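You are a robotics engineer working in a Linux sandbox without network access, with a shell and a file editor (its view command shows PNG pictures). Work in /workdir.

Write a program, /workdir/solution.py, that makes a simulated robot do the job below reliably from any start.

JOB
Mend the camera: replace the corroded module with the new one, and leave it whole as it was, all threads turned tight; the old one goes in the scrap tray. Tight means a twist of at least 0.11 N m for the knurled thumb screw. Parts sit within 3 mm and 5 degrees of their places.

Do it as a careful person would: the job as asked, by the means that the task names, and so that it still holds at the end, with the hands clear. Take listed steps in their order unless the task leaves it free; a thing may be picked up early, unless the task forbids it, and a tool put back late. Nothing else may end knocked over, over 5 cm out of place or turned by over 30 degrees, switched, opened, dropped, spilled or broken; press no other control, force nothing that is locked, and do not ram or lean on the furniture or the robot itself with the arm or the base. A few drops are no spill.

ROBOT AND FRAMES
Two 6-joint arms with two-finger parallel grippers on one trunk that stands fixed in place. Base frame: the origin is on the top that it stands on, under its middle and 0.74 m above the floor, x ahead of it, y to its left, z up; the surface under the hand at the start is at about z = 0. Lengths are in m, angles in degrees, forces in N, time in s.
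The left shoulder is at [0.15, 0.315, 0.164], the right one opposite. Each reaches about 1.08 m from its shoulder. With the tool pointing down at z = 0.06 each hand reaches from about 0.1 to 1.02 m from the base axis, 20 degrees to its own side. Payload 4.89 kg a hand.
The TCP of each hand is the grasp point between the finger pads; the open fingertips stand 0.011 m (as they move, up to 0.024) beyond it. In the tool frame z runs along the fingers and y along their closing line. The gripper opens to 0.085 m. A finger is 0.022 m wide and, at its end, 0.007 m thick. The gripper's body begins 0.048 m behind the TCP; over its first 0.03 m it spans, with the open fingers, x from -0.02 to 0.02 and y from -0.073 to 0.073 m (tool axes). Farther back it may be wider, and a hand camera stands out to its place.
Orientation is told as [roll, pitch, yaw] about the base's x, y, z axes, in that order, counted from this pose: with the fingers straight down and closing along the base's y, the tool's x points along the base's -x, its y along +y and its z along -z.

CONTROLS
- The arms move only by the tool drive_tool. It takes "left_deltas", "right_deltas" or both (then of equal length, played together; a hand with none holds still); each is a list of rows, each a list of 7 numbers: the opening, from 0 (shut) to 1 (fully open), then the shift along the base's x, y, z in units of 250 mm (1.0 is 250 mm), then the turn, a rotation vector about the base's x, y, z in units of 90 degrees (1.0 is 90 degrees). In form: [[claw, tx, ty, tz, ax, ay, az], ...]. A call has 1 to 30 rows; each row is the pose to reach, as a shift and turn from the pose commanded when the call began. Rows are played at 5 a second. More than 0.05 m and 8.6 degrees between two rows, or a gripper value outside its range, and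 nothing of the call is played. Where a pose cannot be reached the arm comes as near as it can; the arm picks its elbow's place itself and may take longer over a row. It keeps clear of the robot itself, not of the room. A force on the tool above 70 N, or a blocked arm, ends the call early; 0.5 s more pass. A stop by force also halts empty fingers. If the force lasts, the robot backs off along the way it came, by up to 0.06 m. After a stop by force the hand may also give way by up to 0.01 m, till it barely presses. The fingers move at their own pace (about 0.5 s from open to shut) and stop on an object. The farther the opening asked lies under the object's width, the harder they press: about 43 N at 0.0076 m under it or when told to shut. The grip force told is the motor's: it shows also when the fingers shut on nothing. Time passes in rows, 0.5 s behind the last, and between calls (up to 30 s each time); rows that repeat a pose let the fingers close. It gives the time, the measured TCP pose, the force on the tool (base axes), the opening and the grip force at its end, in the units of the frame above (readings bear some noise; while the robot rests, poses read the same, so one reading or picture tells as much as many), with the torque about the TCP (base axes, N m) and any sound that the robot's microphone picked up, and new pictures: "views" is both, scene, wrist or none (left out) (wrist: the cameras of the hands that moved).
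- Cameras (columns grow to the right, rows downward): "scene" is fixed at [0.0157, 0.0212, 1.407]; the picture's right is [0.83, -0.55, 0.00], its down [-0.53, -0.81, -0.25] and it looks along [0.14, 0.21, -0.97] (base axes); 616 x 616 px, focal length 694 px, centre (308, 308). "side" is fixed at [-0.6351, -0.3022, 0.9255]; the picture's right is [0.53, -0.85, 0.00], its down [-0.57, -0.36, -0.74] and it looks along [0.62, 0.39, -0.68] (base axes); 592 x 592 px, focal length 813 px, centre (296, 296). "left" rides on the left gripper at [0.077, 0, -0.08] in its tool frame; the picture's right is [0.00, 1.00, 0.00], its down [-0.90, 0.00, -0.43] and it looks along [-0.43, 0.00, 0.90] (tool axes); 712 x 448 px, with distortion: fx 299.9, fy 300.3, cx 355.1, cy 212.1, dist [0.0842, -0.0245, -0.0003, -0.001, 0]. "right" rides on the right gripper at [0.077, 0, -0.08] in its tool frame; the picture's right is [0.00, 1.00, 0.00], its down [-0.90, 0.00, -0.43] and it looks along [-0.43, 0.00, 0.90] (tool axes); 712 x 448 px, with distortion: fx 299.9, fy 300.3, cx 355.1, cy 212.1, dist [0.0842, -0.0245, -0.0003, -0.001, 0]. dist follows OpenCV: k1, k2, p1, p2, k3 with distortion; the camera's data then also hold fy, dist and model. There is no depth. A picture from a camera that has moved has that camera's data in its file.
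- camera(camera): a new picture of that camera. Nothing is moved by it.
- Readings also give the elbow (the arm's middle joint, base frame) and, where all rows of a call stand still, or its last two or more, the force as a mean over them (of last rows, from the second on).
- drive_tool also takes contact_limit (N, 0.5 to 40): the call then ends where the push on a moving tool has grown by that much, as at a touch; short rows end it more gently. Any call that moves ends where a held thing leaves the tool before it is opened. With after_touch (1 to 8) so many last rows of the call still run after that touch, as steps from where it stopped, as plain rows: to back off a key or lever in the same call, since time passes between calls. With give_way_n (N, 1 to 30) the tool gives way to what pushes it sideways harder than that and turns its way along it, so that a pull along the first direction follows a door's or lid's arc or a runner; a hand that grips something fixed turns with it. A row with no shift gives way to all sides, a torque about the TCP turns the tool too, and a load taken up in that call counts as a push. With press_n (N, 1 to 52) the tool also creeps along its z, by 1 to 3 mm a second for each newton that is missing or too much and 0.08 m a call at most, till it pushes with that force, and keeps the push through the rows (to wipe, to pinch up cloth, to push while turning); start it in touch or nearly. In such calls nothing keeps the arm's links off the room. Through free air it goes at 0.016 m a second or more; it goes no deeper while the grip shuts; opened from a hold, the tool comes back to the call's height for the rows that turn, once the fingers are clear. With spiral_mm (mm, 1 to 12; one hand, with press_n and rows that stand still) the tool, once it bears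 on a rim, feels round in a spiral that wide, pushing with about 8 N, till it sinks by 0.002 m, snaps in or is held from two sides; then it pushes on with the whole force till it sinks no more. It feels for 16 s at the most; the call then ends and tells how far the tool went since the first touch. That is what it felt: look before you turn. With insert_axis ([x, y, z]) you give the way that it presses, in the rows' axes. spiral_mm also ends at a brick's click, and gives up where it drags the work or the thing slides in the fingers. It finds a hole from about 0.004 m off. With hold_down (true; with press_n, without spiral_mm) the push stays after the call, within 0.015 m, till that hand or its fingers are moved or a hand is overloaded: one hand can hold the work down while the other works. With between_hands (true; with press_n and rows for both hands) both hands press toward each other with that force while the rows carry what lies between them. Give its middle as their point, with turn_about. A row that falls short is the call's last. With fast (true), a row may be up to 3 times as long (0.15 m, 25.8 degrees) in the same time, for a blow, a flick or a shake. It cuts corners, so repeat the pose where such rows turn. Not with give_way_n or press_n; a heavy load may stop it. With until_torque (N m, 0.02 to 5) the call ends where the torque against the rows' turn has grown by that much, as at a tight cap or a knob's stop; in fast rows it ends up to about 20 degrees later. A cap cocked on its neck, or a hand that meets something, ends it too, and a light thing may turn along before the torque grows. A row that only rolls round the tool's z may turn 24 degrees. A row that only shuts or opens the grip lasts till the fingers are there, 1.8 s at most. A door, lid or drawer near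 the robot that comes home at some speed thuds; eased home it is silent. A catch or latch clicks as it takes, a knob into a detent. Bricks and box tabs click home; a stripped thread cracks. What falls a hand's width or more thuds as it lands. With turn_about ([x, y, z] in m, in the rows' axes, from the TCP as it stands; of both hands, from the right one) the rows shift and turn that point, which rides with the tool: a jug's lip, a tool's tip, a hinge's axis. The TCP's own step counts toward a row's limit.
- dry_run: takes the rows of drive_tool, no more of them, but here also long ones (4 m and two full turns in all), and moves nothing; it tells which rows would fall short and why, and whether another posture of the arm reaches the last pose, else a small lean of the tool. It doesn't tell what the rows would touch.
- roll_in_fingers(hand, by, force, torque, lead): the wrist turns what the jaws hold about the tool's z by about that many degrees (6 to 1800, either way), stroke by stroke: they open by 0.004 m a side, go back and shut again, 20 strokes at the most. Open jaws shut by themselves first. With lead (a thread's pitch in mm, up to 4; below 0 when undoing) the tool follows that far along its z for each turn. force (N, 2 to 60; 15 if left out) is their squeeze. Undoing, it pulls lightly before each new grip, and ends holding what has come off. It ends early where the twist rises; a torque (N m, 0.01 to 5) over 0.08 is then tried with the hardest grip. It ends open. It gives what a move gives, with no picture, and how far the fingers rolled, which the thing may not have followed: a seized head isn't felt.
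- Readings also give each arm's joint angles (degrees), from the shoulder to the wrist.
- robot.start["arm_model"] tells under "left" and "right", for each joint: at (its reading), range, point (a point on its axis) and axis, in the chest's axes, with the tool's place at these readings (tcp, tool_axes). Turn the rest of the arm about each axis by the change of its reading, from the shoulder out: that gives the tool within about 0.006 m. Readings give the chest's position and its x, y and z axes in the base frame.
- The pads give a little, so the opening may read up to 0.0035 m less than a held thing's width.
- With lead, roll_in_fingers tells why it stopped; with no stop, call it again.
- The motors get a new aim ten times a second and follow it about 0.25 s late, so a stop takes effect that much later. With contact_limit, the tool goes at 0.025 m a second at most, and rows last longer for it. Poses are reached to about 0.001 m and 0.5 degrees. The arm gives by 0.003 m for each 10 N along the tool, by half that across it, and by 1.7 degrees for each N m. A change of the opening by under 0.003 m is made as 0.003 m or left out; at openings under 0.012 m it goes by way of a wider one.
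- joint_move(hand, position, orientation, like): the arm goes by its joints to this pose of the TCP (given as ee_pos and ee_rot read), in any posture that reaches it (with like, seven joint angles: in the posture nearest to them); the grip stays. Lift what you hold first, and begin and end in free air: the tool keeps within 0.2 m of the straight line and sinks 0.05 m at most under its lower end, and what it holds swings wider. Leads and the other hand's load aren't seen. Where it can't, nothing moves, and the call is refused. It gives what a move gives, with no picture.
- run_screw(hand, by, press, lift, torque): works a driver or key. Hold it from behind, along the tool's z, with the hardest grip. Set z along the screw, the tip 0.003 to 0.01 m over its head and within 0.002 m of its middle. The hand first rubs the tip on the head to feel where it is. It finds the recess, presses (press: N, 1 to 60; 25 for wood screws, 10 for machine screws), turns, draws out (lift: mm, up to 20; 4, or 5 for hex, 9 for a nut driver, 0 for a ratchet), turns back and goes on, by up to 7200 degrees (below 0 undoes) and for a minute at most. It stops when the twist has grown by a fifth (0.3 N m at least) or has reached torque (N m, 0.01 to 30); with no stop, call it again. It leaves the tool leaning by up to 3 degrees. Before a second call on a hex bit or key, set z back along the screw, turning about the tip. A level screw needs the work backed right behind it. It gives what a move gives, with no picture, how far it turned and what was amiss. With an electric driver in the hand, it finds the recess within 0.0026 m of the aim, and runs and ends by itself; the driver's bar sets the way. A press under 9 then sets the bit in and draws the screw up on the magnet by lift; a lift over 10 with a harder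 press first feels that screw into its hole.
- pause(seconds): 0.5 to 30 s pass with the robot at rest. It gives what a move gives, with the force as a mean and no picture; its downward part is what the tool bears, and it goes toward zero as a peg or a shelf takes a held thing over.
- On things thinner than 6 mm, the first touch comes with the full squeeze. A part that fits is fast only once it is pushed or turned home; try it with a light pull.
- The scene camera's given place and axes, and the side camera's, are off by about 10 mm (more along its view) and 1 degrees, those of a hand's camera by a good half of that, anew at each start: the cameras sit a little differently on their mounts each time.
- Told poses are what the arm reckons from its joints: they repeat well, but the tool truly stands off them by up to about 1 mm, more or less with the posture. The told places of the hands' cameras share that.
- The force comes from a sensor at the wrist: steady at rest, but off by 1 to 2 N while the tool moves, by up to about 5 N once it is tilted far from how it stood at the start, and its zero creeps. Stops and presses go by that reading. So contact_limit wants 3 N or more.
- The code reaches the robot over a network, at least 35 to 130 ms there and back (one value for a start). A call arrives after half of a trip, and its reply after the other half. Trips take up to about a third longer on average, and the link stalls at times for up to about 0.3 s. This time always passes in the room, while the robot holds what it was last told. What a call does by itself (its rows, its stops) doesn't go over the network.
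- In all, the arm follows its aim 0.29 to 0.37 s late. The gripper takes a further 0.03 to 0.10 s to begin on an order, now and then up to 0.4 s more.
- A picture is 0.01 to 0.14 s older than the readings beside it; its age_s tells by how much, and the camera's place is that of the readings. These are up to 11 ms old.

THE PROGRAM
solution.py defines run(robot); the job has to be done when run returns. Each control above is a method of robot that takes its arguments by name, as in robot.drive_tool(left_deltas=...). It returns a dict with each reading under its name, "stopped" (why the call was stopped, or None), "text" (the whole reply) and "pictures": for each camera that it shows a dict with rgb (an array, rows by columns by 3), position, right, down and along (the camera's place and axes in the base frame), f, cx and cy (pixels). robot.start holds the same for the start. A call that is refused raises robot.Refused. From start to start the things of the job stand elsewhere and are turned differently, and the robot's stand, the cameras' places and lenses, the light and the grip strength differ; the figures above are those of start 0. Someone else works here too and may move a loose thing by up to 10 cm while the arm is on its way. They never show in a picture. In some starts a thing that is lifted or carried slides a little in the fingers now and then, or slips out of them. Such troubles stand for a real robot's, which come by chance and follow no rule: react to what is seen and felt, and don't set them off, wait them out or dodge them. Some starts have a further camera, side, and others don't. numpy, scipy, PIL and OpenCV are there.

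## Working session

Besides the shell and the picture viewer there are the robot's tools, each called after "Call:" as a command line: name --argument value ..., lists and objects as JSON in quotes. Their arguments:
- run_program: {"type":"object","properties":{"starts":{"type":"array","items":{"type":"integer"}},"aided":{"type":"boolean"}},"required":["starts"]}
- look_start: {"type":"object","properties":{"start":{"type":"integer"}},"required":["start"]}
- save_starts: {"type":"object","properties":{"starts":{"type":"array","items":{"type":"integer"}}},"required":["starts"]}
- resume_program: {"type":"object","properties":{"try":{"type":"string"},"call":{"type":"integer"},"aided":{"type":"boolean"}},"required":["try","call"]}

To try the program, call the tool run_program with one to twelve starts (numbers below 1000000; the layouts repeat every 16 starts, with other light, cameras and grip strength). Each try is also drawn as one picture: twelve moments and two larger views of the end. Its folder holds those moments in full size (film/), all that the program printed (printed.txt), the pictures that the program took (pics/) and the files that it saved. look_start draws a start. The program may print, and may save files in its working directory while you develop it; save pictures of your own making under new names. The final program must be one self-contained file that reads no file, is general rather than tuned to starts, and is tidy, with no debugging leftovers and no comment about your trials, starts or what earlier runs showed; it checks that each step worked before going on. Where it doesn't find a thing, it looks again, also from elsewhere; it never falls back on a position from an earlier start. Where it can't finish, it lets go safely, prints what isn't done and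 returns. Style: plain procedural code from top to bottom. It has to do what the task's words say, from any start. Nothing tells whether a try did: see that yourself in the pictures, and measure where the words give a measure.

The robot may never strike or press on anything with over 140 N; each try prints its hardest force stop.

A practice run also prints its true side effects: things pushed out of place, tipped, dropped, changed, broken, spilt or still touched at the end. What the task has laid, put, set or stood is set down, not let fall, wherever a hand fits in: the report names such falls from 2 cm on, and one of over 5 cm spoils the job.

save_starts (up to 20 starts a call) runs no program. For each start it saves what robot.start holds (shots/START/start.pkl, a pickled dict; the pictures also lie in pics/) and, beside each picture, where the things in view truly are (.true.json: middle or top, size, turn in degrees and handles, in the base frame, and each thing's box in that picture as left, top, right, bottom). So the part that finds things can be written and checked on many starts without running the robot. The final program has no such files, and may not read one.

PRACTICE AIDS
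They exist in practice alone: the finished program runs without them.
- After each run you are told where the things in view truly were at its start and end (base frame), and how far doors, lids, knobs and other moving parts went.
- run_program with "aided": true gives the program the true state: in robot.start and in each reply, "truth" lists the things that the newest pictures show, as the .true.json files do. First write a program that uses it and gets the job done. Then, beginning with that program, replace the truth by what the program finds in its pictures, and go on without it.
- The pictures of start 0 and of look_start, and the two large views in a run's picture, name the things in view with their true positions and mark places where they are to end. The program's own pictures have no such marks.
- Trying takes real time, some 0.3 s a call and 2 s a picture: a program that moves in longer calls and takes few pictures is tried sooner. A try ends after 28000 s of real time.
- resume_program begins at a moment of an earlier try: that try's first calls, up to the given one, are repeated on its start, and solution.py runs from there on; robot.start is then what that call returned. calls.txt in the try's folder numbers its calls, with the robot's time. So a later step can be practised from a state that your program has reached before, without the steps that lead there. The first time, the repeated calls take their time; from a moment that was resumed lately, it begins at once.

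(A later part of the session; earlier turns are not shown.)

```bash
cd /workdir; sed -n 480,961p dev/p3.py
```

```text
    for extra in range(0, 1801, 360):
        while S.undone[x] < THREAD + extra:
            if not (roll(screw, 0, LOOSE) and roll(screw, screw.span, FIRM)):
                raise Trouble('a thumb screw does not turn')
        low = S.aim[S.hand]
        free = shift_by(0.004 * UP, 0.001, contact_limit=6) and abs(opening() - HEAD) < 0.003
        straight(low)
        if free:
            S.undone[x] = THREAD
            return leave_screw()
    raise Trouble('a thumb screw does not come off')


def twist():
    return S.reply[S.hand + '_torque'][2]


def tighten_screw(x):
    screw = reach_screw(x)
    while True:
        if not roll(screw, screw.span, LOOSE):
            raise Trouble('the hand is held up at a thumb screw')
        if not roll(screw, 0, FIRM, -0.0005, until_torque=0.07) and S.undone[x] < THREAD / 3:
            break
        if S.undone[x] < -900:
            S.undone[x] = THREAD
            raise Trouble('a thumb screw does not take its thread')
    for _ in range(4):
        roll(screw, min(screw.span, max(screw.at, 130)), LOOSE)
        idle = []
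        for _ in range(3):
            set_fingers(LOOSE)
            idle.append(twist())
        readings = [0, 0]
        while screw.at > 5 and min(readings[-2:]) < TIGHT:
            roll(screw, screw.at - (5 if readings[-1] < TIGHT - 0.04 else 2), FIRM)
            readings.append(twist() - np.mean(idle))
        if min(readings[-2:]) >= TIGHT:
            print('Thumb screw tightened to %.2f N m.' % readings[-1])
            S.undone[x] = 0
            return leave_screw()
    raise Trouble('a thumb screw does not get tight')


# ---------------------------------------------------------------- the parts

ROUND_GRIPS = {'cover': (0.058, 0.011), 'shroud': (0.050, 0.011), 'ring': (0.038, 0.002)}
CARRY, HOVER, GIVE = 0.082, 0.06, 0.0003
PECKS = [apply(pose(yaw=turn), (0.0012 * k, 0, 0)) for k in (1, 2) for turn in range(0, 360, 60 // k)]


def grips(name):
    """Ways to hold a part: its lean from the part's axis, the tool in the part's frame, the width, a cost."""
    found = []

    def add(yaw, across, along, lean, width, cost, twist=0):
        frame = pose(yaw=yaw) @ pose((across, 0, along), pitch=lean) @ pose(yaw=twist)
        for side in (0, 180):
            tool = backed(frame @ pose(yaw=side) @ FINGERS_DOWN, fingertips(width))
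            found.append(SimpleNamespace(lean=lean, tool=tool, width=width, cost=cost))

    if name in ROUND_GRIPS:
        width, height = ROUND_GRIPS[name]
        for yaw in range(0, 360, 15):
            crosswise = 1.5 * abs(np.sin(np.radians(yaw))) * (name == 'cover')  # the camera would see little of it
            add(yaw, 0, height + 0.003 * (yaw >= 180), 0, width, 2 * (yaw >= 180) + crosswise)
            for lean in (20,) if name == 'cover' else (20, 45, 135):
                sine = np.sin(np.radians(lean))
                along = height + 0.011 * sine if lean < 90 else {'shroud': 0.004, 'ring': 0}[name]
                add(yaw, -0.007 * sine, along, lean, width, 3)
        return found
    for yaw in range(0, 360, 90):
        for lean in (0, 7, 14, 35, 40, 45, 50, 55, 65, 75, 90, 105, 120, 135):
            across = np.interp(lean, (0, 15, 30, 45, 60, 90, 135), (0, -4, -4, -5, -7, -9, -5)) / 1000
            along = np.interp(lean, (0, 30, 45, 60, 90, 135), (-8, -4.5, -2.5, -1, -5, -6)) / 1000
            add(yaw, across, along, lean, 0.030, min(lean / 7, 1.5) if lean < 15 else 0.7 + abs(lean - 45) / 100)
        add(yaw, 0, -0.004, 0, 0.030, 3)
    for yaw in range(0, 360, 15):
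        for lean in (30, 45, 60, 75, 90):
            sine = np.sin(np.radians(lean))
            add(yaw, -0.004 * sine, 0.0045 + 0.011 * sine, lean, 0.013, 1.4)
        add(yaw, -0.005, 0, 90, 0.042, 2.2, twist=90)
    return found


GRIPS = {name: grips(name) for name in SEATS}


def open_for(width):
    return width + (0.016 if width > 0.045 else 0.011)


def raised(name, T):
    """The part at T, lifted to where it is carried."""
    return nudged(T, max(CARRY - corners_of(name, T)[:, 2].min(), 0.01) * UP)


def steady(name, T):
    """True if a part at T sits in its seat or rests flat on the table."""
    return close(T, seat(name), 0.003, 181) and T[2, 2] > 0.999 or close(T, levelled(name, T), 0.001, 1)


def way_options(name, start, goals, to_seat):
    """Options for taking a part from start, from above, to one of the goals (cost, pose)."""
    options, lifted = [], raised(name, start)
    goals = [(cost, goal, raised(name, goal)) for cost, goal in goals]
    for grip in GRIPS[name]:
        tool, cant = start @ grip.tool, abs((start @ grip.tool)[2, 1])
        if tool[2, 2] > -0.4 or cant > (0.6 if grip.width == 0.030 else 0.95) or to_seat and grip.lean > 15:
            continue
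        wide, load = open_for(grip.width), carried(name, inv(grip.tool))
        taking = [(tool, wide, ()), (backed(tool, HOVER), wide, ()), (lifted @ grip.tool, grip.width, load)]
        for cost, goal, above in goals:
            leaving = [(goal @ grip.tool, grip.width + 0.008, ()), (above @ grip.tool, grip.width, load),
                       (backed(goal @ grip.tool, HOVER), grip.width + 0.008, ())]
            if to_seat and name in MODULES:
                leaving.append((nudged(goal, -0.016 * UP) @ grip.tool, None, ()))
            if leaving[0][0][2, 2] < -0.4:
                options.append((cost + grip.cost + cant, taking + leaving, (grip, goal)))
    return options


def seat_goals(name):
    turns = [0] if name == 'cover' else range(0, 360, 30 if name in ROUND else 180)
    return [(0.5 * (turn > 0) * (name in ROUND), seat(name) @ pose(yaw=turn)) for turn in turns]


def tray_goals(start):
    """The old module set on the tray's floor the way it stands or lies now."""
    middle = S.things['tray'][:3, 3] + 0.004 * UP
    return [(0, T) for T in resting('old module', start, middle, range(0, 360, 30))]


def free_places(name, T, turns):
    """Goals (cost, pose) on bare table for a part that is now at T."""
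    bare = cv2.distanceTransform((S.map > 0).reshape(MAP_SIDE, -1).astype(np.uint8), cv2.DIST_L2, 5) * MAP_CELL
    cells = np.arange(MAP_SIDE ** 2).reshape(MAP_SIDE, -1)[::4, ::4].ravel()
    points = map_points()[cells[bare.ravel()[cells] > 0.03]]
    room = surroundings(S.hand, (name, 'table', 'unseen'))
    shunned = [(apply(S.things['board'], (x, 0, 0)), 0.11) for x in (-0.12, 0.12)]
    shunned += [(S.things[key][:3, 3], reach) for key, reach in (('new module', 0.2), ('tray', 0.15))
                if key in S.things and key != name and not seated(key)]
    shunned += [(S.base[hand] * (1, 1, 0), 0.26) for hand in SIDES] + [(place, 0.1) for place in S.bad_places]
    costs = 8 * norm(points - T[:3, 3], axis=1)
    for centre, reach in shunned:
        costs += 40 * np.maximum(reach - norm(points - centre, axis=1), 0)
    goals = []
    for shape in resting(name, T, STILL, turns):
        outline = corners_of(name, shape)[::5 if name in ROUND_GRIPS else 3] * (1, 1, 0)
        all_points = (points[:, None] + outline).reshape(-1, 3)
        index = np.clip(np.round((all_points - S.map_centre)[:, :2] / MAP_CELL).astype(int) + MAP_SIDE // 2, 0, MAP_SIDE - 1)
        spare = bare[index[:, 0], index[:, 1]].reshape(len(points), -1).min(1)
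        total = costs + (60 * np.maximum(0.06 - spare, 0) if name in MODULES else 40 * np.maximum(0.03 - spare, 0))
        taken = []
        for k in np.argsort(total):
            balls = np.c_[points[k] + outline + 0.01 * UP, np.zeros(len(outline))]
            if spare[k] > 0.012 and all(norm(points[k] - place) > 0.05 for place in taken) \
                    and distances(room, np.vstack([balls, [*points[k], 0]])).min() > 0.018:
                taken.append(points[k])
                goals.append((total[k], nudged(shape, points[k])))
                if len(taken) == 6:
                    break
    return sorted(goals, key=lambda goal: goal[0])


def plan(name, where):
    """The hand, the grip and the goal for bringing a part to the 'seat', the 'tray' or the 'table', or a 'stage'.

    A part goes into its seat with the fingers pointing down, and onto the table upright. Where it can't from the
    way it lies, the goal is a stage from which it can, or failing that, one from which it can be stood up.
    """
    start = S.things[name]
    upright = pose(start[:3, 3], yaw_of(start))
    lying = start if start[2, 2] > -0.7 else start @ pose(pitch=90)
    for hands in [[hand] for hand in S.hands] if where == 'seat' else [S.hands]:
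        if where == 'seat':
            goals, rests = seat_goals(name), [upright, lying, None]
        elif where == 'table':
            turns = (0, 45, -45, 90, -90) if start[2, 2] > 0.9 else range(0, 360, 30)
            goals, rests = free_places(name, upright, turns), [lying, None]
        else:
            goals, rests = tray_goals(start), [upright, None]
        target = where
        for rest in rests:
            to_seat = target == 'seat'
            if steady(name, start) or not to_seat:
                options = way_options(name, start, goals, to_seat)
                hand, found = choose(options, (name,), S.hands if rest is None else hands)
                if found:
                    return (hand, *found, target)
            if rest is not None:
                stages = (stage for stage in free_places(name, rest, range(0, 360, 30))
                          if choose(way_options(name, stage[1], goals, to_seat), (name,), hands, 1)[1])
                goals, target = list(islice(stages, 24)), 'stage'
    raise Trouble('there is no room to move the %s' % name)


def pick(name, grip):
    """Take a part from the pose above it, and lift it."""
    start, from_seat = S.things[name], seated(name)
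    tool, plugged = start @ grip.tool, name in MODULES and from_seat
    lose(name)
    straight(backed(tool, 0.022))
    if not straight(tool, 0.003, contact_limit=6) and not close(measured(S.hand), tool, 0.003, 3):
        raise Trouble('the fingers came down on something at the %s' % name)
    set_fingers(max(grip.width - 0.009, 0))
    if abs(opening() - grip.width) > 0.003:
        raise Trouble('the fingers missed the %s' % name)
    in_tool = inv(measured(S.hand)) @ start
    in_tool[1, 3] = inv(grip.tool)[1, 3]
    if name in MODULES:
        in_tool[:3, :3] = grip.tool[:3, :3].T
    S.held = SimpleNamespace(name=name, width=opening(), in_tool=in_tool, from_seat=from_seat)
    if not shift_by((0.026 if plugged else 0.014) * UP, 0.002, **({} if plugged else {'contact_limit': 15})) \
            or force()[2] < -12:
        straight(tool, 0.004)
        S.held, S.things[name] = None, start
        if name == 'cover' and from_seat:
            S.undone = {x: THREAD - 360 for x in SCREWS}
        raise Trouble('the %s is stuck' % name)
    if not straight(raised(name, start) @ grip.tool):
        raise Trouble('the hand was held up while lifting the %s' % name)


def check_hold(view, finely):
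    """See how the held part sits in the fingers. Go by that if it has slid, or if it is wanted finely.

    A part that comes from its seat is known to sit true, and so shows how far the camera errs.
    """
    held = S.held
    if held.name in MODULES:
        return
    back = backdrop(view)
    back.known = ~back.hidden
    back.view = SimpleNamespace(**{**vars(view), 'told': inv(measured(S.hand)) @ view.told})
    free = (0, 1, 2, 4, 5) if held.name == 'cover' else (0, 1, 2, 4)
    fits = [refine([back], MODELS[held.name], held.in_tool, free)]
    fits += [refine([back], MODELS[held.name], nudged(held.in_tool, (0, 0, out), (0, pitch, 0)), free, None, (12, 6, 3, 2))
             for out, pitch in ((0, 0), (0, 10), (0, -10), (-0.006, 0), (0.006, 0), (0.012, 0))]
    T, share = max(fits, key=lambda fit: fit[1] - 0.05 * (not close(fit[0], held.in_tool, 0.003, 4)))
    if share < 0.7:
        return
    if held.from_seat and close(T, held.in_tool, 0.003, 2.5):
        S.camera_errs[S.hand, held.name] = difference(T, held.in_tool)
    T = nudged(T, *S.camera_errs.get((S.hand, held.name), (STILL, STILL)))
    T[1, 3] = held.in_tool[1, 3]
    if finely or not close(T, held.in_tool, 0.003, 4):
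        held.in_tool = T


def carry_to(goals):
    """Carry the held part to above the best of these goals (cost, pose). Gives that goal."""
    held = S.held
    grip, load = inv(held.in_tool), carried(held.name, held.in_tool)
    _, goal = choose([(cost, [(goal @ grip, held.width + 0.008, ()), (raised(held.name, goal) @ grip, held.width, load)],
                       goal) for cost, goal in goals], hands=[S.hand])
    if goal is None:
        raise Trouble('there is no room to put down the %s as it is held' % held.name)
    go(raised(held.name, goal) @ grip)
    return goal


def height_over(goal):
    return held_pose()[2, 3] - goal[2, 3]


def let_go():
    held, S.last_seen[S.held.name] = S.held, held_pose()
    S.held = None
    set_fingers(held.width + 0.008)


def draw_back():
    straight(backed(S.aim[S.hand], HOVER))


def lower(goal, free_above):
    """Lower the held part toward the goal till it bears on something. Gives its height over the goal."""
    if height_over(goal) < free_above or shift_by((free_above - height_over(goal)) * UP, 0.005, contact_limit=6):
        shift_by(-(height_over(goal) + 0.008) * UP, 0.002, contact_limit=4)
    return height_over(goal)


def set_down(goal):
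    """Lower the held part onto the table or into the tray, and let go."""
    name = S.held.name
    if lower(goal, 0.018) > 0.018:
        S.bad_places.append(goal[:3, 3])
        raise Trouble('something is in the way under the %s' % name)
    let_go()
    draw_back()
    S.things[name] = nudged(goal, (S.last_seen[name] - goal)[:3, 3] * (1, 1, 0))


def ease_in(goal, free_above, idle):
    """Lower the held part as far as it goes with a light push, giving way where it is pushed aside."""
    height = lower(goal, free_above)
    for _ in range(4):
        if height < 0.002:
            break
        aside = (force() - idle) * (1, 1, 0)
        shift_by(aside * min(GIVE, 0.001 / max(norm(aside), 0.1)) * (norm(aside) > 1.5))
        shift_by(-(height + 0.003) * UP, 0.002, contact_limit=8)
        before, height = height, height_over(goal)
        if before - height < 0.0007:
            break
    return height


def plug_in(goal, idle):
    """Push the held module home and try it with a light pull. True if it is fast."""
    for push in (28, 40):
        if shift_by(-0.025 * UP, 0.0015, contact_limit=push) or height_over(goal) > 0.002:
            shift_by(-(push + 12 + idle - force()[2]) * GIVE * UP, 0.0015)
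        for _ in range(6):
            pull = idle - force()[2]
            if height_over(goal) > 0.0025 and pull > -3:
                break
            if pull > 2.5:
                return True
            shift_by((min(pull + 15, 4) - pull) * GIVE * UP)
    return False


def press_cover():
    """Press the cover home with the open fingertips. True if they find it flat on the base."""
    shift_by(-0.016 * UP, 0.002, contact_limit=8)
    return apply(measured(S.hand), (0, 0, fingertips(opening())))[2] < SEATS['cover'] + 0.008 + 0.002


def put_in_seat(goal):
    """Lower the held part into its seat, trying round about if it catches, and let go."""
    name, aim, idle = S.held.name, S.aim[S.hand], force()
    mouth = 0.002 if name in ROUND else 0.0055
    height = ease_in(goal, 0.022 if name == 'ring' else 0.015, idle)
    for peck in PECKS:
        if height < mouth:
            break
        shift_by(0.003 * UP)
        straight(nudged(aim, peck + (S.aim[S.hand] - aim)[2, 3] * UP))
        height = ease_in(goal, 0.1, idle)
    if height > mouth or (name in MODULES and not plug_in(goal, idle[2])):
        if name in MODULES:  # its plug, which is hard to see, may stand crosswise
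            S.held.in_tool = S.held.in_tool @ pose(yaw=90)
        raise Trouble('the %s does not go into its seat' % name)
    let_go()
    if name == 'cover' and not press_cover():
        raise Trouble('the cover does not lie flat on the base')
    draw_back()
    S.things[name] = goal


def in_tray():
    """True if the old module lies in the tray."""
    corners = corners_of('old module', inv(S.things['tray']) @ S.things['old module'])
    return (np.abs(corners[:, :2]) < (0.066, 0.051)).all() and corners[:, 2].min() < 0.01


def shift_part(name, grip, goal, target):
    """Take the part from the pose above it, bring it to the goal, and see that it is there."""
    pick(name, grip)
    if target == 'seat' and name == 'cover':
        check_hold(photo(), True)
    carry_to([(0, goal)])
    view, before = photo(), held_pose()
    check_hold(view, target == 'seat' and name in ROUND)
    if target == 'tray':
        if not sight('tray', view):
            lose('tray')
            raise Trouble('the tray is not where it was')
        if norm((S.things['tray'] - goal)[:2, 3]) > 0.01:
            goal = carry_to(tray_goals(goal))
    if not close(before, held_pose(), 0.0002, 0.2):
        carry_to([(0, goal)])
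    (put_in_seat if target == 'seat' else set_down)(goal)
    back = backdrop(photo(), (name,))
    back.known = ~back.hidden
    like, T = fitted(name, back, S.things[name], 0.002)
    if like < SURE - 0.1 or not close(T, S.things[name], 0.004 if target == 'seat' else 0.01, 15):
        lose(name)
        if not examine(name, T[:3, 3]):
            S.things[name] = S.last_seen[name]


def bring(name, where):
    """Bring a part to its 'seat', into the 'tray' or onto the 'table'."""
    for _ in range(8):
        if where == 'tray':
            look_again('tray')
        if not seated(name):
            look_again(name)
        if where == 'tray' and in_tray():
            return
        if name == 'cover' and seated(name):
            for x in [x for x in SCREWS if S.undone[x] < THREAD]:
                undo_screw(x)
        hand, grip, goal, target = plan(name, where)
        known = hand in S.mount
        take_over(hand)
        if not known:
            continue
        start = S.things[name]
        go(backed(start @ grip.tool, HOVER), open_for(grip.width))
        if steady(name, start) and not seated(name):
            if not sight(name, photo()):
                lose(name)
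            if name not in S.things or not close(start, S.things[name], 0.008, 10):
                continue
        shift_part(name, grip, goal, target)
        if target == where and (seated(name) if where == 'seat' else where == 'table' or in_tray()):
            return
    raise Trouble('the %s could not be brought to the %s' % (name, where))


def recover():
    """After a mishap: lay down what the hand holds, and lift the hand clear."""
    for _ in range(3):
        try:
            if S.held:
                name, T = S.held.name, held_pose()
                shift_by((raised(name, T) - T)[2, 3] * UP)
                goals = [goal for rest in (T, S.last_seen[name])
                         for goal in free_places(name, nudged(rest, (T - rest)[:3, 3]), range(0, 360, 30))]
                set_down(carry_to(goals))
        except Trouble as trouble:
            print('Mishap:', trouble)
    if S.held:
        name, S.last_seen[S.held.name], S.held = S.held.name, held_pose(), None
        shift_by(-(corners_of(name, S.last_seen[name])[:, 2].min() + 0.01) * UP, 0.004, contact_limit=4)
    set_fingers(min(max(opening() + 0.008, S.width[S.hand]), OPEN))
    shift_by(max(0.15 - S.aim[S.hand][2, 3], 0) * UP)


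# ---------------------------------------------------------------- the job

def begin(robot):
    S.robot, S.reply, S.random = robot, robot.start, np.random.default_rng(0)
    chest = np.array(S.reply['chest axes']).T
    S.base = {hand: S.reply['chest position'] + chest @ S.reply['arm_model'][hand]['point'][0] for hand in SIDES}
    S.aim = {hand: measured(hand) for hand in SIDES}
    S.width = {hand: OPEN for hand in SIDES}
    S.things, S.last_seen, S.camera_errs, S.mount, S.parked = {'stand': np.eye(4)}, {}, {}, {}, {}
    S.hand, S.held, S.bad_places, S.caution, S.boards, S.felt = 'left', None, [], 0, {}, {}
    S.undone = {x: 0 for x in SCREWS}
    S.first_views = [view_of(picture, camera) for camera, picture in S.reply['pictures'].items()]


def attempt(action, *arguments):
    """Do a step, with a few more tries after a mishap."""
    S.caution = 0
    for tries_left in range(5, -1, -1):
        try:
            return action(*arguments)
        except Trouble as trouble:
            print('Mishap:', trouble)
            recover()
            if not tries_left:
                raise


def job():
    steps = [('find the camera', find_bench)]
    steps += [('find the %s' % name, look_again, name) for name in ('new module', 'tray')]
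    steps += [('undo a thumb screw', undo_screw, x) for x in SCREWS]
    steps += [('take off the %s' % name, bring, name, 'table') for name in ('cover', 'shroud', 'ring')]
    steps += [('scrap the old module', bring, 'old module', 'tray')]
    steps += [('fit the %s' % name, bring, name, 'seat') for name in ('new module', 'ring', 'shroud', 'cover')]
    steps += [('tighten a thumb screw', tighten_screw, x) for x in SCREWS[::-1]]
    return steps


def run(robot):
    begin(robot)
    steps = job()
    while steps:
        try:
            attempt(*steps[0][1:])
        except (Trouble, robot.Refused) as trouble:
            print('Stopped: %s. Not done: %s.' % (trouble, '; '.join(step[0] for step in steps)))
            return
        print('Done:', steps.pop(0)[0])
    print('The camera is mended.')
```

```bash
cd /workdir; cat dev/harness.py dev/h.py dev/drops.py dev/mk.sh dev/log.sh dev/res.py dev/ed.py
```

```text
# ======== practice harness (never part of the final file)
import pickle as _pk, time as _tm, traceback as _tb
_DROPS = {}
_H = SimpleNamespace(held=None, when=None, drops=0, step_drops=0, n=0, truth={}, calls=0, log=open('log.txt', 'w'))
import builtins as _b
def print(*a, **k):
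    _b.print(*a, file=_H.log, flush=True)
    if a and isinstance(a[0], str) and a[0].startswith(('Mishap', 'Stopped', 'Thumb', 'The camera', 'Looking')): _b.print(*a)
def _fmt(T):
    return '%s z(%s) y%.1f' % (np.round(T[:3, 3] * 1000, 1), np.round(T[:3, 2], 3), yaw_of(T))
class _Proxy:
    def __init__(s, r): s.r = r; s.start = r.start; s.Refused = r.Refused
    def camera(s, camera):
        r = s.r.camera(camera=camera); _H.n += 1; _H.calls += 1
        _H.truth = {}
        for t in r.get('truth') or []: _H.truth.setdefault(t['name'], t)
        st = {k: v for k, v in vars(S).items() if k not in ('robot', 'first_views', 'reply', 'held')}
        st['held'] = dict(vars(S.held)) if S.held else None
        st['reply'] = {k: v for k, v in S.reply.items() if k not in ('pictures', 'truth')}
        who = [f.name for f in _tb.extract_stack() if f.name not in ('wrap', '<lambda>')][-6:-2]
        _pk.dump(dict(pic=r['pictures'][camera], cam=camera, S=st, truth=r.get('truth'), who=who), open('v%03d.pkl' % _H.n, 'wb'))
        print('  c%d pic v%03d' % (_H.calls, _H.n), camera, who[-2:])
        return r
    def drive_tool(s, **k):
        h = S.hand; names = [f.name for f in _tb.extract_stack()]
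        if S.held is not None and S.held is not _H.held:
            _H.held = S.held; _H.when = _H.rng.choice(['lift', 'go', 'lower'], p=[.35, .4, .25]) if _H.rng.random() < _DROPS.get(S.held.name, 0) and _H.drops < _DROPS.get('most', 4) and _H.step_drops < 1 else None
        stage = 'lift' if names[-5:-3] == ['pick', 'straight'] else 'go' if 'carry_to' in names else 'lower' if 'lower' in names else None
        if S.held is not None and _H.when and stage == _H.when:
            rows = k[h + '_deltas']; at = int(_H.rng.integers(max(len(rows) - 1, 1))); grip = rows[0][0]; _H.when = None; _H.drops += 1; _H.step_drops += 1
            k[h + '_deltas'] = [list(x) if i < at else [min((S.held.width + 0.007) / OPEN, 1)] + list(x[1:]) for i, x in enumerate(rows[:at + 2])]
            s.r.drive_tool(**k); _H.calls += 1
            r = s.r.drive_tool(**{h + '_deltas': [[grip, 0, 0, 0, 0, 0, 0]] * 2}); r = dict(r); r['stopped'] = 'emulated'
            _b.print('  DROP', S.held.name, stage); print('  DROP', S.held.name, stage, at, len(rows), 'board xyz', np.round((inv(S.things['board']) @ pose(r[h + '_ee_pos']))[:3, 3] * 1000))
        else: r = s.r.drive_tool(**k)
        _H.calls += 1
        std = ('t:', 'left_', 'right_', 'chest', 'left joints', 'right joints', 'stops so far')
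        ex = [l.split('; the commanded')[0][:230] for l in r['text'].split('\n') if not l.startswith(std)]
        who = [f.name for f in _tb.extract_stack() if f.name not in ('play', 'follow', 'drive_tool', 'wrap')][-3:]
        print('   c%d %.0f %s' % (_H.calls, r['t'], h[0]), '>'.join(who), len(k[h + '_deltas']), r[h + '_ee_pos'], r[h + '_ee_rot'], 'F', r[h + '_force'], 'Tz', r[h + '_torque'][2], 'w', r[h + '_gripper_width'], ' | '.join(ex))
        return r
_NAMES = {'cover': ('dome cover', 0.0275), 'shroud': ('lens shroud', 0.018), 'ring': ('infrared lamp ring', 0.005), 'old module': ('corroded module', 0), 'new module': ('new module', 0), 'tray': ('scrap', 0.004), 'leaflet': ('leaflet', 0.133)}
def _err(name, T):
    t = _H.truth.get(_NAMES[name][0])
    if not t: return 'no truth'
    return 'err %s truth %s yaw %s tilt %s' % (np.round((apply(T, (0, 0, _NAMES[name][1])) - t.get('centre', t.get('top'))) * 1000, 1), t.get('centre'), t['yaw'], t.get('tilt'))
def _watch(name, after):
    f = globals()[name]
    def wrap(*a, **k):
        t = _tm.process_time(); r = f(*a, **k); after(r, a, _tm.process_time() - t); return r
    globals()[name] = wrap
_watch('fitted', lambda r, a, t: print('  FIT', a[0], 'like %.2f' % r[0], _fmt(r[1]), 'moved', np.round(difference(a[2], r[1])[0] * 1000, 1), np.round(difference(a[2], r[1])[1], 1), _err(a[0], r[1])))
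_watch('refine', lambda r, a, t: len(a) > 4 and print('  CAL', len(a[0]), 'share %.2f' % r[1], _fmt(r[0]), [np.round(x * k, 2) for x, k in zip(difference(np.eye(4), S.mount.get(S.hand, np.eye(4))), (1000, 1))], _err('cover', r[0] @ pose((0, 0, .034))), '%.1fs' % t))
_watch('survey_table', lambda r, a, t: print('  TABLE', '%.1fs' % t, *['\n     %s %s %s' % (n, _fmt(S.things[n]), _err(n, S.things[n])) for n in ('leaflet', 'tray', 'new module') if n in S.things]))
_watch('plan', lambda r, a, t: print('  PLAN', a, r[0], 'lean', r[1].lean, 'w', r[1].width, r[3], 'board xy', np.round((inv(S.things['board']) @ r[2])[:3, 3] * 1000), '%.1fs' % t))
_watch('locate', lambda r, a, t: print('  LOCATE none') if r[1] is None else print('  LOCATE', a[0], 'sure %.2f' % r[0], _fmt(r[1]), 'tilt %.0f' % np.degrees(np.arccos(np.clip(r[1][2, 2], -1, 1))), 'board', np.round((inv(S.things['board']) @ r[1])[:3, 3] * 1000), _err(a[0], r[1]), '%.1fs' % t))
_check_hold = check_hold
def check_hold(view, finely):
    before = held_pose(); _check_hold(view, finely); d = difference(before, held_pose())
    print('  HOLD', S.held.name, finely, np.round(d[0] * 1000, 1), np.round(d[1], 1), 'was', _err(S.held.name, before).split(' truth')[0], 'now', _err(S.held.name, held_pose()), 'own yaw %.1f' % yaw_of(held_pose()))
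_watch('ease_in', lambda r, a, t: print('  EASED %.1f' % (r * 1000)))
_watch('press_cover', lambda r, a, t: print('  PRESSED %.1f' % (1000 * apply(measured(S.hand), (0, 0, fingertips(opening())))[2] - 42)))
_watch('route', lambda r, a, t: t > 1 and print('  ROUTE', len(r), '%.1fs' % t))
_watch('feel_screw', lambda r, a, t: print('  FELT', _fmt(S.things['board'])))
_watch('swing_round', lambda r, a, t: print('  SWING', r[0], len(r[1])))
_run, _attempt, _job, _begin = run, attempt, job, begin
_H.step = 0
def attempt(action, *a):
    r = _attempt(action, *a); _H.step += 1; _H.step_drops = 0
    st = {k: v for k, v in vars(S).items() if k not in ('robot', 'first_views', 'reply')}
    _pk.dump((st, _H.step, _H.calls, _H.n), open('s%02d.pkl' % _H.step, 'wb')); print('  STEP', _H.step, 'call', _H.calls)
    return r
def job():
    return _job()[_H.step:]
def begin(robot):
    if '_RESUME' not in globals(): return _begin(robot)
    import base64, zlib
    st, _H.step, _H.calls, _H.n = min((_pk.loads(zlib.decompress(base64.b64decode(x))) for x in _RESUME), key=lambda e: sum(norm(e[0]['aim'][h][:3, 3] - robot.start[h + '_ee_pos']) for h in SIDES))
    robot.start.setdefault('pictures', {})
    vars(S).update(_DEFAULTS); vars(S).update(st); S.robot, S.reply = robot, robot.start
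_DEFAULTS = {}
def run(robot):
    _H.rng = np.random.default_rng(int(robot.start['pictures']['scene']['rgb'].sum()) if robot.start.get('pictures') else 1)
    _run(_Proxy(robot))
"""offline helpers: load a saved picture + state"""
import sys, pickle, glob, time, json
exec(open('/workdir/dev/p1.py').read() + open('/workdir/dev/p2.py').read() + open('/workdir/dev/p3.py').read())
np.set_printoptions(precision=3, suppress=True, linewidth=200)
def load(run, n):
    d = pickle.load(open(glob.glob('/workdir/runs/%s/**/v%03d.pkl' % (run, n), recursive=True)[0], 'rb'))
    for k in list(vars(S)): delattr(S, k)
    for k, v in d['S'].items(): setattr(S, k, v)
    S.held = SimpleNamespace(**S.held) if S.held else None; S.caution = getattr(S, 'caution', 0)
    d['view'] = view_of(d['pic'], d['cam'])
    d['T'] = {}
    for t in d['truth'] or []: d['T'].setdefault(t['name'], t)
    return d
PAL = np.array([(60,90,140),(200,150,80),(255,255,255),(40,40,40),(150,150,150),(0,200,0),(255,0,0),(160,80,0),(255,0,255),(0,0,0)], np.uint8)
def outline(view, items, scale=1, box=None):
    im = np.clip(view.rgb, 0, 255).astype(np.uint8)
    x0, y0, x1, y1 = box or (0, 0, im.shape[1], im.shape[0])
    im = cv2.resize(np.ascontiguousarray(im[y0:y1, x0:x1]), None, fx=scale, fy=scale, interpolation=cv2.INTER_CUBIC)
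    for solids, T, col in items:
        for s in solids:
            P = apply(inv(eye(view)) @ T, s.points)
            if P[:, 2].min() < 0.01: continue
            h = cv2.convexHull(pixels(view, P).astype(np.float32))[:, 0]
            cv2.polylines(im, [np.round(((h - (x0, y0) + 0.5) * scale - 0.5) * 16).astype(np.int32)], True, col, 1, cv2.LINE_AA, 4)
    return im
def box_round(view, p, r):
    c = pixels(view, apply(inv(eye(view)), np.array([p], float)))[0].astype(int)
    H, W = view.blank.shape
    x0, y0 = int(np.clip(c[0] - r, 0, W - 2 * r)), int(np.clip(c[1] - r, 0, H - 2 * r))
    return x0, y0, x0 + 2 * r, y0 + 2 * r
def classes(view, box, scale, names=('table', 'metal', 'dark', 'green')):
    x0, y0, x1, y1 = box
    s = {n: view.suits[COLOURS.index(n)][y0:y1, x0:x1].astype(np.float32)[..., None] for n in COLOURS[:-2]}
    im = s['table'] * (0, 0, 160) + s['metal'] * (110, 110, 0) + s['dark'] * (140, 0, 0) + s['green'] * (0, 255, 0) + s['rust'] * (0, 90, 90)
    return cv2.resize(np.clip(im, 0, 255).astype(np.uint8), None, fx=scale, fy=scale, interpolation=cv2.INTER_NEAREST)
def sheet(ims, cols, out='/tmp/o.png'):
    h, w = max(i.shape[0] for i in ims), max(i.shape[1] for i in ims)
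    big = np.zeros((h * ((len(ims) + cols - 1) // cols), w * cols, 3), np.uint8)
    for k, i in enumerate(ims): big[k // cols * h:k // cols * h + i.shape[0], k % cols * w:k % cols * w + i.shape[1]] = i
    cv2.imwrite(out, big[..., ::-1])
_load, _CAL = load, {}
def recal(run, verbose=False):
    """the mount of the near hand's camera, fitted anew with the present models"""
    if run not in _CAL:
        views = []
        for n in range(1, 12):
            d = _load(run, n)
            if 'survey_board' not in d['who']: break
            views.append(d['view']); t = d['T'].get('dome cover') or t
        _load(run, len(views) + 1); S.things = {k: v for k, v in S.things.items()}; old = S.things['board']
        names, solids = assembly(); backs = [backdrop(v, names) for v in views]
        T, share = refine(backs, solids, old, FLAT, [old] * len(backs))
        _CAL[run] = dict(S.mount)
        if verbose:
            felt = pickle.load(open('/workdir/runs/%s/s05.pkl' % run, 'rb'))[0]['boards'][views[0].camera]
            print(run, len(views), 'share %.2f' % share, 'old-felt', np.round((old - felt)[:2, 3] * 1000, 1), 'new-felt', np.round((T - felt)[:2, 3] * 1000, 1), '%.2f' % difference(felt, T)[1][2], 'truth-felt', np.round((t['centre'] - felt[:3, 3])[:2] * 1000, 1))
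    return _CAL[run]
def load(run, n):
    m = recal(run) if run < '020' else None; d = _load(run, n)
    if m and S.mount: S.mount = dict(m)
    return d
_DROPS = {'cover': 0.3, 'shroud': 0.4, 'ring': 0.4, 'old module': 0.5, 'new module': 0.35, 'most': 5}
#!/bin/bash
cd /workdir/dev; cat p1.py p2.py p3.py "$@" > ../solution.py; python3 -m py_compile ../solution.py && wc -l ../solution.py
#!/bin/bash
# log.sh RUN FROMSTEP TOSTEP : compact log between steps
awk -v a="$2" -v b="$3" '/STEP/{s=$2} (s+0>=a && s+0<b)' /workdir/runs/$1/log.txt | sed -E 's/ head pan,tilt: \[[^]]*\]( \|)?//; s/stopped in row ([0-9]+) \((left|right) hand\): the force on the tool changed.*/TOUCH r\1/; s/; the commanded pose.*//; s/attempt>//; s/shift_by>straight/shift/; s/, /,/g; s/the (left|right) tool went since the first touch/went/; s/ \((left|right) hand\)//' | cut -c1-${4:-210}
"""res.py RUN:STEP ... [extra.py]: build solution.py that goes on after that step; prints the calls to resume at"""
import sys, zlib, base64, pickle, os
L = []
for a in [a for a in sys.argv[1:] if ':' in a]:
    run, step = a.split(':'); raw = open('/workdir/runs/%s/s%02d.pkl' % (run, int(step)), 'rb').read()
    L.append(base64.b64encode(zlib.compress(raw)).decode()); print(run, 'resume at call', pickle.loads(raw)[2])
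open('/workdir/dev/_resume.py', 'w').write('_RESUME = %r\n' % L)
os.system('/workdir/dev/mk.sh harness.py _resume.py ' + ' '.join(a for a in sys.argv[1:] if ':' not in a))
def sub(f,a,b,n=1):
    f='/workdir/dev/'+f; s=open(f).read(); assert s.count(a)>=1,(f,a); open(f,'w').write(s.replace(a,b) if n==0 else s.replace(a,b,n))
def block(f,start,end,new):
    f='/workdir/dev/'+f; s=open(f).read(); i=s.index(start); j=s.index(end,i) if end else len(s); open(f,'w').write(s[:i]+new+s[j:])
```

```bash
cd /workdir; ls runs runs/020* | head -60; ls shots; cat dev/mock.py
```

```text
runs:
002_start1
003_start1
004_start1
005_start1
006_start1
007_start0
007_start15
007_start2
007_start8
008_start15
009_start1
010_start1
011_start1
012_start1
013_start1
013_start5
014_start5
015_start1
015_start5
016_start1
016_start5
017_start1
018_start1
019_start0
019_start1
019_start14
019_start2
019_start5
019_start9
020_start16
020_start17
020_start19
020_start20
020_start22
020_start23
020_start24
020_start26
020_start27
020_start28
020_start29
020_start31

runs/020_start16:
calls.txt
film
film.png
log.txt
pics
printed.txt
s01.pkl
s02.pkl
s03.pkl
s04.pkl
s05.pkl
s06.pkl
s07.pkl
s08.pkl
s09.pkl
s10.pkl
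0
1
10
11
12
13
14
15
2
3
4
5
6
7
8
9
"""A kinematic stand-in for the robot, to try the program's logic offline.  mock.py START.. [slip=K] [move=K] [seed=N] [-v]"""
import sys, pickle, json, time, traceback
SRC = ''.join(open('/workdir/dev/p%d.py' % k).read() for k in (1, 2, 3))
exec(SRC)
np.set_printoptions(precision=3, suppress=True, linewidth=200)
RGB = {'table': (85, 105, 128), 'wood': (190, 150, 90), 'white': (190, 188, 180), 'dark': (42, 42, 40), 'metal': (160, 160, 160), 'green': (20, 75, 35), 'red': (160, 45, 45), 'rust': (110, 70, 35), 'any': (170, 165, 150), 'hollow': (16, 16, 15), None: (120, 120, 122)}
def layout(s):
    d = pickle.load(open('/workdir/shots/%d/start.pkl' % s, 'rb')); T = {}
    for c in d['pictures']:
        for t in json.load(open('/workdir/shots/%d/pics/000_%s.true.json' % (s, c)))['things']: T[t['name']] = t
    T.setdefault('leaflet', dict(centre=[-0.31, -0.02, 0], yaw=105))
    return d, T
class Refused(Exception): pass
class Mock:
    Refused = Refused
    def __init__(s, n, o):
        d, T = layout(n); s.d, s.o, s.rng = d, o, np.random.default_rng(o.get('seed', 0) + n)
        flat = lambda t, z=0: pose((*t.get('centre', t.get('top'))[:2], z), t['yaw'])
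        B = flat(T['dome cover']); s.B = B
        if (inv(B) @ flat(T['leaflet']))[1, 3] < 0: B = s.B = B @ pose(yaw=180)
        s.W = {k: B for k in ('table', 'board', 'fittings')}
        s.W.update({k: B @ pose((0, 0, z)) for k, z in SEATS.items()})
        s.W.update({'tray': flat(T['scrap']), 'leaflet': flat(T['leaflet']), 'new module': flat(T['new module'], 0.015) @ pose(pitch=90), 'stand': np.eye(4)})
        if o.get('flip'): s.W['new module'] = s.W['new module'] @ pose(yaw=90)
        s.cmd = {h: pose(d[h + '_ee_pos'], *d[h + '_ee_rot'][::-1]) @ FINGERS_DOWN for h in SIDES}
        s.act = dict(s.cmd); s.w = {h: OPEN for h in SIDES}; s.held = None; s.und = {x: 0.0 for x in SCREWS}
        s.t = 0; s.calls = 0; s.F = np.zeros(3); s.Tz = 0; s.screw = None; s.picks = 0; s.warn = {}; s.plug = True; s.carried = 0; s.looks = 0
        s.start = dict(d); s.start['pictures'] = {c: d['pictures'][c] for c in d['pictures'] if c in ('scene', 'side')}
    def note(s, *a):
        if s.o.get('v'): print('    [mock]', *a)
    def reply(s, stopped=None, text=''):
        r = dict(t=s.t, stopped=stopped, text=text)
        for h in SIDES:
            T = s.act[h] @ inv(FINGERS_DOWN); r[h + '_ee_pos'] = T[:3, 3].tolist(); r[h + '_ee_rot'] = Rotation.from_matrix(T[:3, :3]).as_euler('xyz', degrees=True).tolist()
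            r[h + '_force'] = s.F.tolist(); r[h + '_torque'] = [0, 0, s.Tz]; r[h + '_gripper_width'] = s.w[h]; r[h + '_joint angles'] = s.d[h + '_joint angles']
        return r
    def floor(s, name, T):
        p = (inv(s.B) @ T)[:3, 3]; low = corners_of(name, T)[:, 2].min() - T[2, 3]
        if np.hypot(*p[:2]) < 0.004 and T[2, 2] > 0.99:
            if name in MODULES and abs(wrapped(yaw_of(T) - yaw_of(s.B), 180)) > 8: return SEATS[name] + 0.008
            return SEATS[name]
        if abs(p[0]) < 0.1 and abs(p[1]) < 0.065: return 0.066 - low
        q = (inv(s.W['tray']) @ T)[:3, 3]
        for k in ('cover', 'shroud', 'ring', 'new module', 'old module'):
            if k != name and norm((s.W[k] - T)[:2, 3]) < 0.03: return corners_of(k, s.W[k])[:, 2].max() - low
        return (0.004 if abs(q[0]) < 0.05 and abs(q[1]) < 0.035 else 0.025 if abs(q[0]) < 0.08 and abs(q[1]) < 0.065 else 0) - low
    def rest(s, name):
        T = s.W[name]; fall = T[2, 3] - s.floor(name, T); s.W[name] = nudged(T, -fall * UP)
        if fall > 0.02: s.warn['fall ' + name] = round(fall, 3)
    def spot(s, name, T, r):
        for _ in range(300):
            a = s.rng.uniform(0, 6.28); N = nudged(T, np.array([np.cos(a), np.sin(a), 0]) * s.rng.uniform(0.2, 1) * r * (1 + _ / 50), UP * s.rng.uniform(-1, 1) * s.o.get('turn', 0))
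            N[2, 3] -= corners_of(name, N)[:, 2].min()
            P = corners_of(name, N) * (1, 1, 0) + 0.004 * UP
            if s.dist(np.c_[P, np.zeros(len(P))], (name, 'table')).min() > 0.012 and abs((inv(s.B) @ N)[1, 3] - 0.1) < 0.36: return N
        return T
    def dist(s, balls, skip):
        keep = S.things; S.things = {k: v for k, v in s.W.items() if k not in skip}; s.names = list(S.things)
        h = S.hand; room = surroundings(h); S.things = keep
        return distances(room, balls) + room.berths[:, None]
    def fingers(s, h, w):
        T = s.act[h]
        if s.held and s.held[2] == h:
            if w > s.w[h]: name = s.held[0]; s.held = None; s.rest(name); s.note('released', name, (inv(s.B) @ s.W[name])[:3, 3])
            else: return
        s.screw = None
        if w < 0.016 and close(s.W['cover'], s.B @ pose((0, 0, 0.034)), 0.002, 181):
            for x in SCREWS:
                if norm(apply(s.B, (x, 0, 0.073)) - T[:3, 3]) < 0.007: s.screw, s.w[h] = x, 0.0165; return
        for name in SEATS:
            if norm((s.W[name] - T)[:3, 3]) < 0.06:
                for g in GRIPS[name]:
                    if w < g.width <= s.w[h] + 0.001 and close(s.W[name] @ g.tool, T, 0.006, 12):
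                        s.w[h] = g.width; s.held = (name, inv(T) @ s.W[name], h); s.picks += 1; s.carried = 0; s.note('gripped', name); return
        s.w[h] = w
    def drive_tool(s, contact_limit=None, until_torque=None, press_n=None, spiral_mm=None, insert_axis=None, **k):
        (key, rows), = k.items(); h = key.split('_')[0]; T0, last = s.cmd[h], np.zeros(7); s.calls += 1; s.t += 0.6
        if not 1 <= len(rows) <= 30: raise Refused('rows %d' % len(rows))
        for r in np.array(rows):
            step = (Rotation.from_rotvec(r[4:] * 90, degrees=True) * Rotation.from_rotvec(last[4:] * 90, degrees=True).inv()).as_rotvec(degrees=True)
            if not 0 <= r[0] <= 1 or norm(r[1:4] - last[1:4]) * 0.25 > 0.05 or norm(step) > (24 if norm(np.cross(step, T0[:3, 2])) < 0.5 else 8.6): raise Refused('row too long %s %s' % (r, last))
            last = r
        if s.o.get('move') == s.calls or s.o.get('moves') and s.rng.uniform() < s.o['moves'] / 1000:
            loose = [n for n in ('tray', 'new module', 'cover', 'shroud', 'ring') if s.W[n][2, 3] < 0.022 and not (s.held and s.held[0] == n) and norm((s.W[n] - s.act[h])[:3, 3]) > 0.09
                     and not (n == 'tray' and norm((s.W[n] - s.W['old module'])[:2, 3]) < 0.06)]
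            if loose: n = s.rng.choice(loose); s.W[n] = s.spot(n, s.W[n], 0.1); s.warn['moved %s %d' % (n, s.calls)] = 1; s.note('MOVED', n)
        if press_n:
            s.t += 12; name = s.held[0]; p = (inv(s.B) @ s.W[name])[:3, 3]
            return s.reply('spiral')
        for r in np.array(rows):
            s.t += 0.2; T = nudged(T0, r[1:4] * 0.25, r[4:] * 90); j = inverse(h, T)
            if j is None: s.warn['unreachable'] = s.calls; return s.reply(None, 'out of reach')
            s.fingers(h, r[0] * OPEN); before = s.act[h]; s.cmd[h] = s.act[h] = T; s.F = np.zeros(3); s.Tz = 0
            if s.screw is not None:
                x = s.screw; s.und[x] = min(s.und[x] + difference(before, T)[1][2], 6.2 * 360); s.Tz = max(-s.und[x], 0) * 0.07 / 30
                if s.und[x] < 6.1 * 360 and T[2, 3] > 0.0775 and contact_limit: return s.reply('touch')
                if until_torque and s.Tz > until_torque: return s.reply('torque')
            if s.held and s.held[2] == h:
                name = s.held[0]; P = T @ s.held[1]; z = s.floor(name, P); over = z - P[2, 3]
                fast = (name in MODULES and abs(s.W[name][2, 3] - 0.045) < 1e-4 and abs(z - 0.045) < 1e-4 and over > -0.005) or (name == 'cover' and max(6.1 * 360 - u for u in s.und.values()) > 1 and s.W[name][2, 3] > 0.033)
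                if over > 0 or fast:
                    s.act[h] = nudged(T, over * UP); s.F = over * 3300 * UP; P = s.act[h] @ s.held[1]
                s.carried += norm((P - s.W[name])[:3, 3]); s.W[name] = P
                if contact_limit and abs(s.F[2]) > contact_limit: s.cmd[h] = nudged(s.act[h], -0.0005 * UP * np.sign(s.F[2])); s.F = np.sign(s.F) * 1.5; return s.reply('touch')
                if abs(s.F[2]) > 70: s.warn['force'] = s.calls; s.cmd[h] = s.act[h]; return s.reply('force')
                if s.o.get('slip') == s.picks and s.carried > s.o.get('after', 150) / 1000 and not s.warn.get('slipped'):
                    s.warn['slipped'] = name; s.held = None; s.w[h] = r[0] * OPEN
                    R = resting(name, P, P[:3, 3] * (1, 1, 0), [0])[0] if name not in MODULES else pose(P[:3, 3], s.rng.uniform(0, 360)) @ RESTS[name][s.rng.integers(3)]
                    s.W[name] = s.spot(name, R, 0.04); s.note('SLIPPED', name)
                if s.o.get('slide') == s.picks and s.carried > 0.1 and not s.warn.get('slid'):
                    s.warn['slid'] = name; s.held = (name, pose((s.rng.choice([-1, 1]) * 0.006, 0, 0.003)) @ s.held[1], h)
            if not s.held and contact_limit and 0.06 < s.w[h] < 0.07 and close(s.W['cover'], s.B @ pose((0, 0, 0.034)), 0.004, 181) and apply(T, (0, 0, fingertips(s.w[h])))[2] < 0.0415: s.cmd[h] = s.act[h] = before; return s.reply('touch')
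            balls = np.vstack(arm_balls(h, j, s.w[h])[3:])
            g = s.dist(balls, [s.held[0]] if s.held else []).min(1)
            for n, v in zip(s.names, g):
                if v < -0.0025 and not (n == 'cover' and s.w[h] < 0.04):
                    if contact_limit: s.cmd[h] = s.act[h] = before; return s.reply('touch')
                    s.warn['hit ' + n] = (s.calls, round(v, 3))
        return s.reply()
    def camera(s, camera):
        s.calls += 1; s.looks += 1; s.t += 0.1; p = dict(s.d['pictures'][camera]); p.pop('dist', None)
        if camera in SIDES:
            C = s.act[camera] @ np.array([[0, -0.9024, -0.431, 0.077], [1, 0, 0, 0], [0, -0.431, 0.9024, -0.08], [0, 0, 0, 1]])
            p.update(position=C[:3, 3], right=C[:3, 0], down=C[:3, 1], along=C[:3, 2])
        told = np.eye(4); told[:3] = np.c_[p['right'], p['down'], p['along'], p['position']]
        H, Wd = p['rgb'].shape[:2]; K = np.array([[2 * p['f'], 0, 2 * p['cx'] + 0.5], [0, 2 * p.get('fy', p['f']), 2 * p['cy'] + 0.5], [0, 0, 1]])
        v = SimpleNamespace(camera='x', told=told @ pose((0.004, -0.006, 0.005), 0.5, 0.4, -0.3), K=K, blank=np.zeros((2 * H, 2 * Wd), bool))
        im = np.full((2 * H, 2 * Wd, 3), 150, np.uint8)
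        for n in sorted(s.W, key=lambda n: 1 if s.held and s.held[0] == n else 0.001 if n in ('leaflet', 'stand') else corners_of(n, s.W[n])[:, 2].max() - 0.02 * (n in MODULES)):
            sh, box = paint(v, MODELS[n], s.W[n], 0); m = sh >= 0
            im[box][m] = np.array([RGB[x.colour] if n != 'ring' else [(16, 62, 28), (22, 80, 38), (25, 35, 40)][k] for k, x in enumerate(MODELS[n])] + [(70, 88, 108)], np.uint8)[sh[m]]
        p['rgb'] = cv2.resize(im, (Wd, H), interpolation=cv2.INTER_AREA)
        if s.o.get('save'): cv2.imwrite('/tmp/mock%03d.png' % s.looks, p['rgb'][..., ::-1])
        return dict(pictures={camera: p})
if __name__ == '__main__':
    o = {a.split('=')[0]: int(a.split('=')[1]) for a in sys.argv[1:] if '=' in a}; o['v'] = '-v' in sys.argv
    import builtins
    for n in [int(a) for a in sys.argv[1:] if a.isdigit()]:
        out = []
        def print(*a): out.append(' '.join(map(str, a))); o['v'] and builtins.print(*a)
        plans = []
        if '_plan' not in globals(): _plan = plan
        def plan(*a):
            r = _plan(*a); plans.append('%s:%s%d' % (a[0][:3], r[0][0], r[1].lean) + ('e' if r[1].width == 0.042 else '')); return r
        if '_locate' not in globals(): _locate = locate
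        def locate(name, *a):
            r = _locate(name, *a); d = difference(m.W[name], r[1] if r[1] is not None else np.eye(4))
            o['v'] and builtins.print('    LOCATE', name, '%.2f' % r[0], 'err', d[0] * 1000, d[1], 'true', (inv(m.B) @ m.W[name])[:3, 3]); return r
        if '_check_hold' not in globals(): _check_hold = check_hold
        def check_hold(view, finely):
            a = difference(m.W[S.held.name], held_pose()); _check_hold(view, finely); d = difference(m.W[S.held.name], held_pose())
            o['v'] and builtins.print('    HOLD', S.held.name, finely, 'err', a[0] * 1000, a[1], '->', d[0] * 1000, d[1])
        if '_fitted' not in globals(): _fitted = fitted
        def fitted(name, *a):
            r = _fitted(name, *a); d = difference(m.W[name], r[1])
            o['v'] and builtins.print('    FIT', name, '%.2f' % r[0], 'err', d[0] * 1000, d[1], 'pic', m.looks); return r
        vars(S).clear(); m = Mock(n, o); t = time.time()
        try: run(m)
        except Exception: out.append('CRASH ' + traceback.format_exc()[-700:])
        ok = all(close(m.W[k], m.B @ pose((0, 0, SEATS[k])), 0.004, 181) for k in SEATS if k != 'old module') and norm((m.W['tray'] - m.W['old module'])[:2, 3]) < 0.04 and max(m.und.values()) < -50 and not m.held
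        builtins.print(n, 'OK' if ok else 'FAIL', 't=%d calls=%d looks=%d cpu=%d' % (m.t, m.calls, m.looks, time.time() - t), ' '.join(p for p in plans if p[-2:] not in ('l0', 'r0') or p[4] != S.hands[0][0]), m.warn or '', *[l for l in out if not l.startswith(('Done', 'Thumb', 'The camera is'))], flush=True)
```

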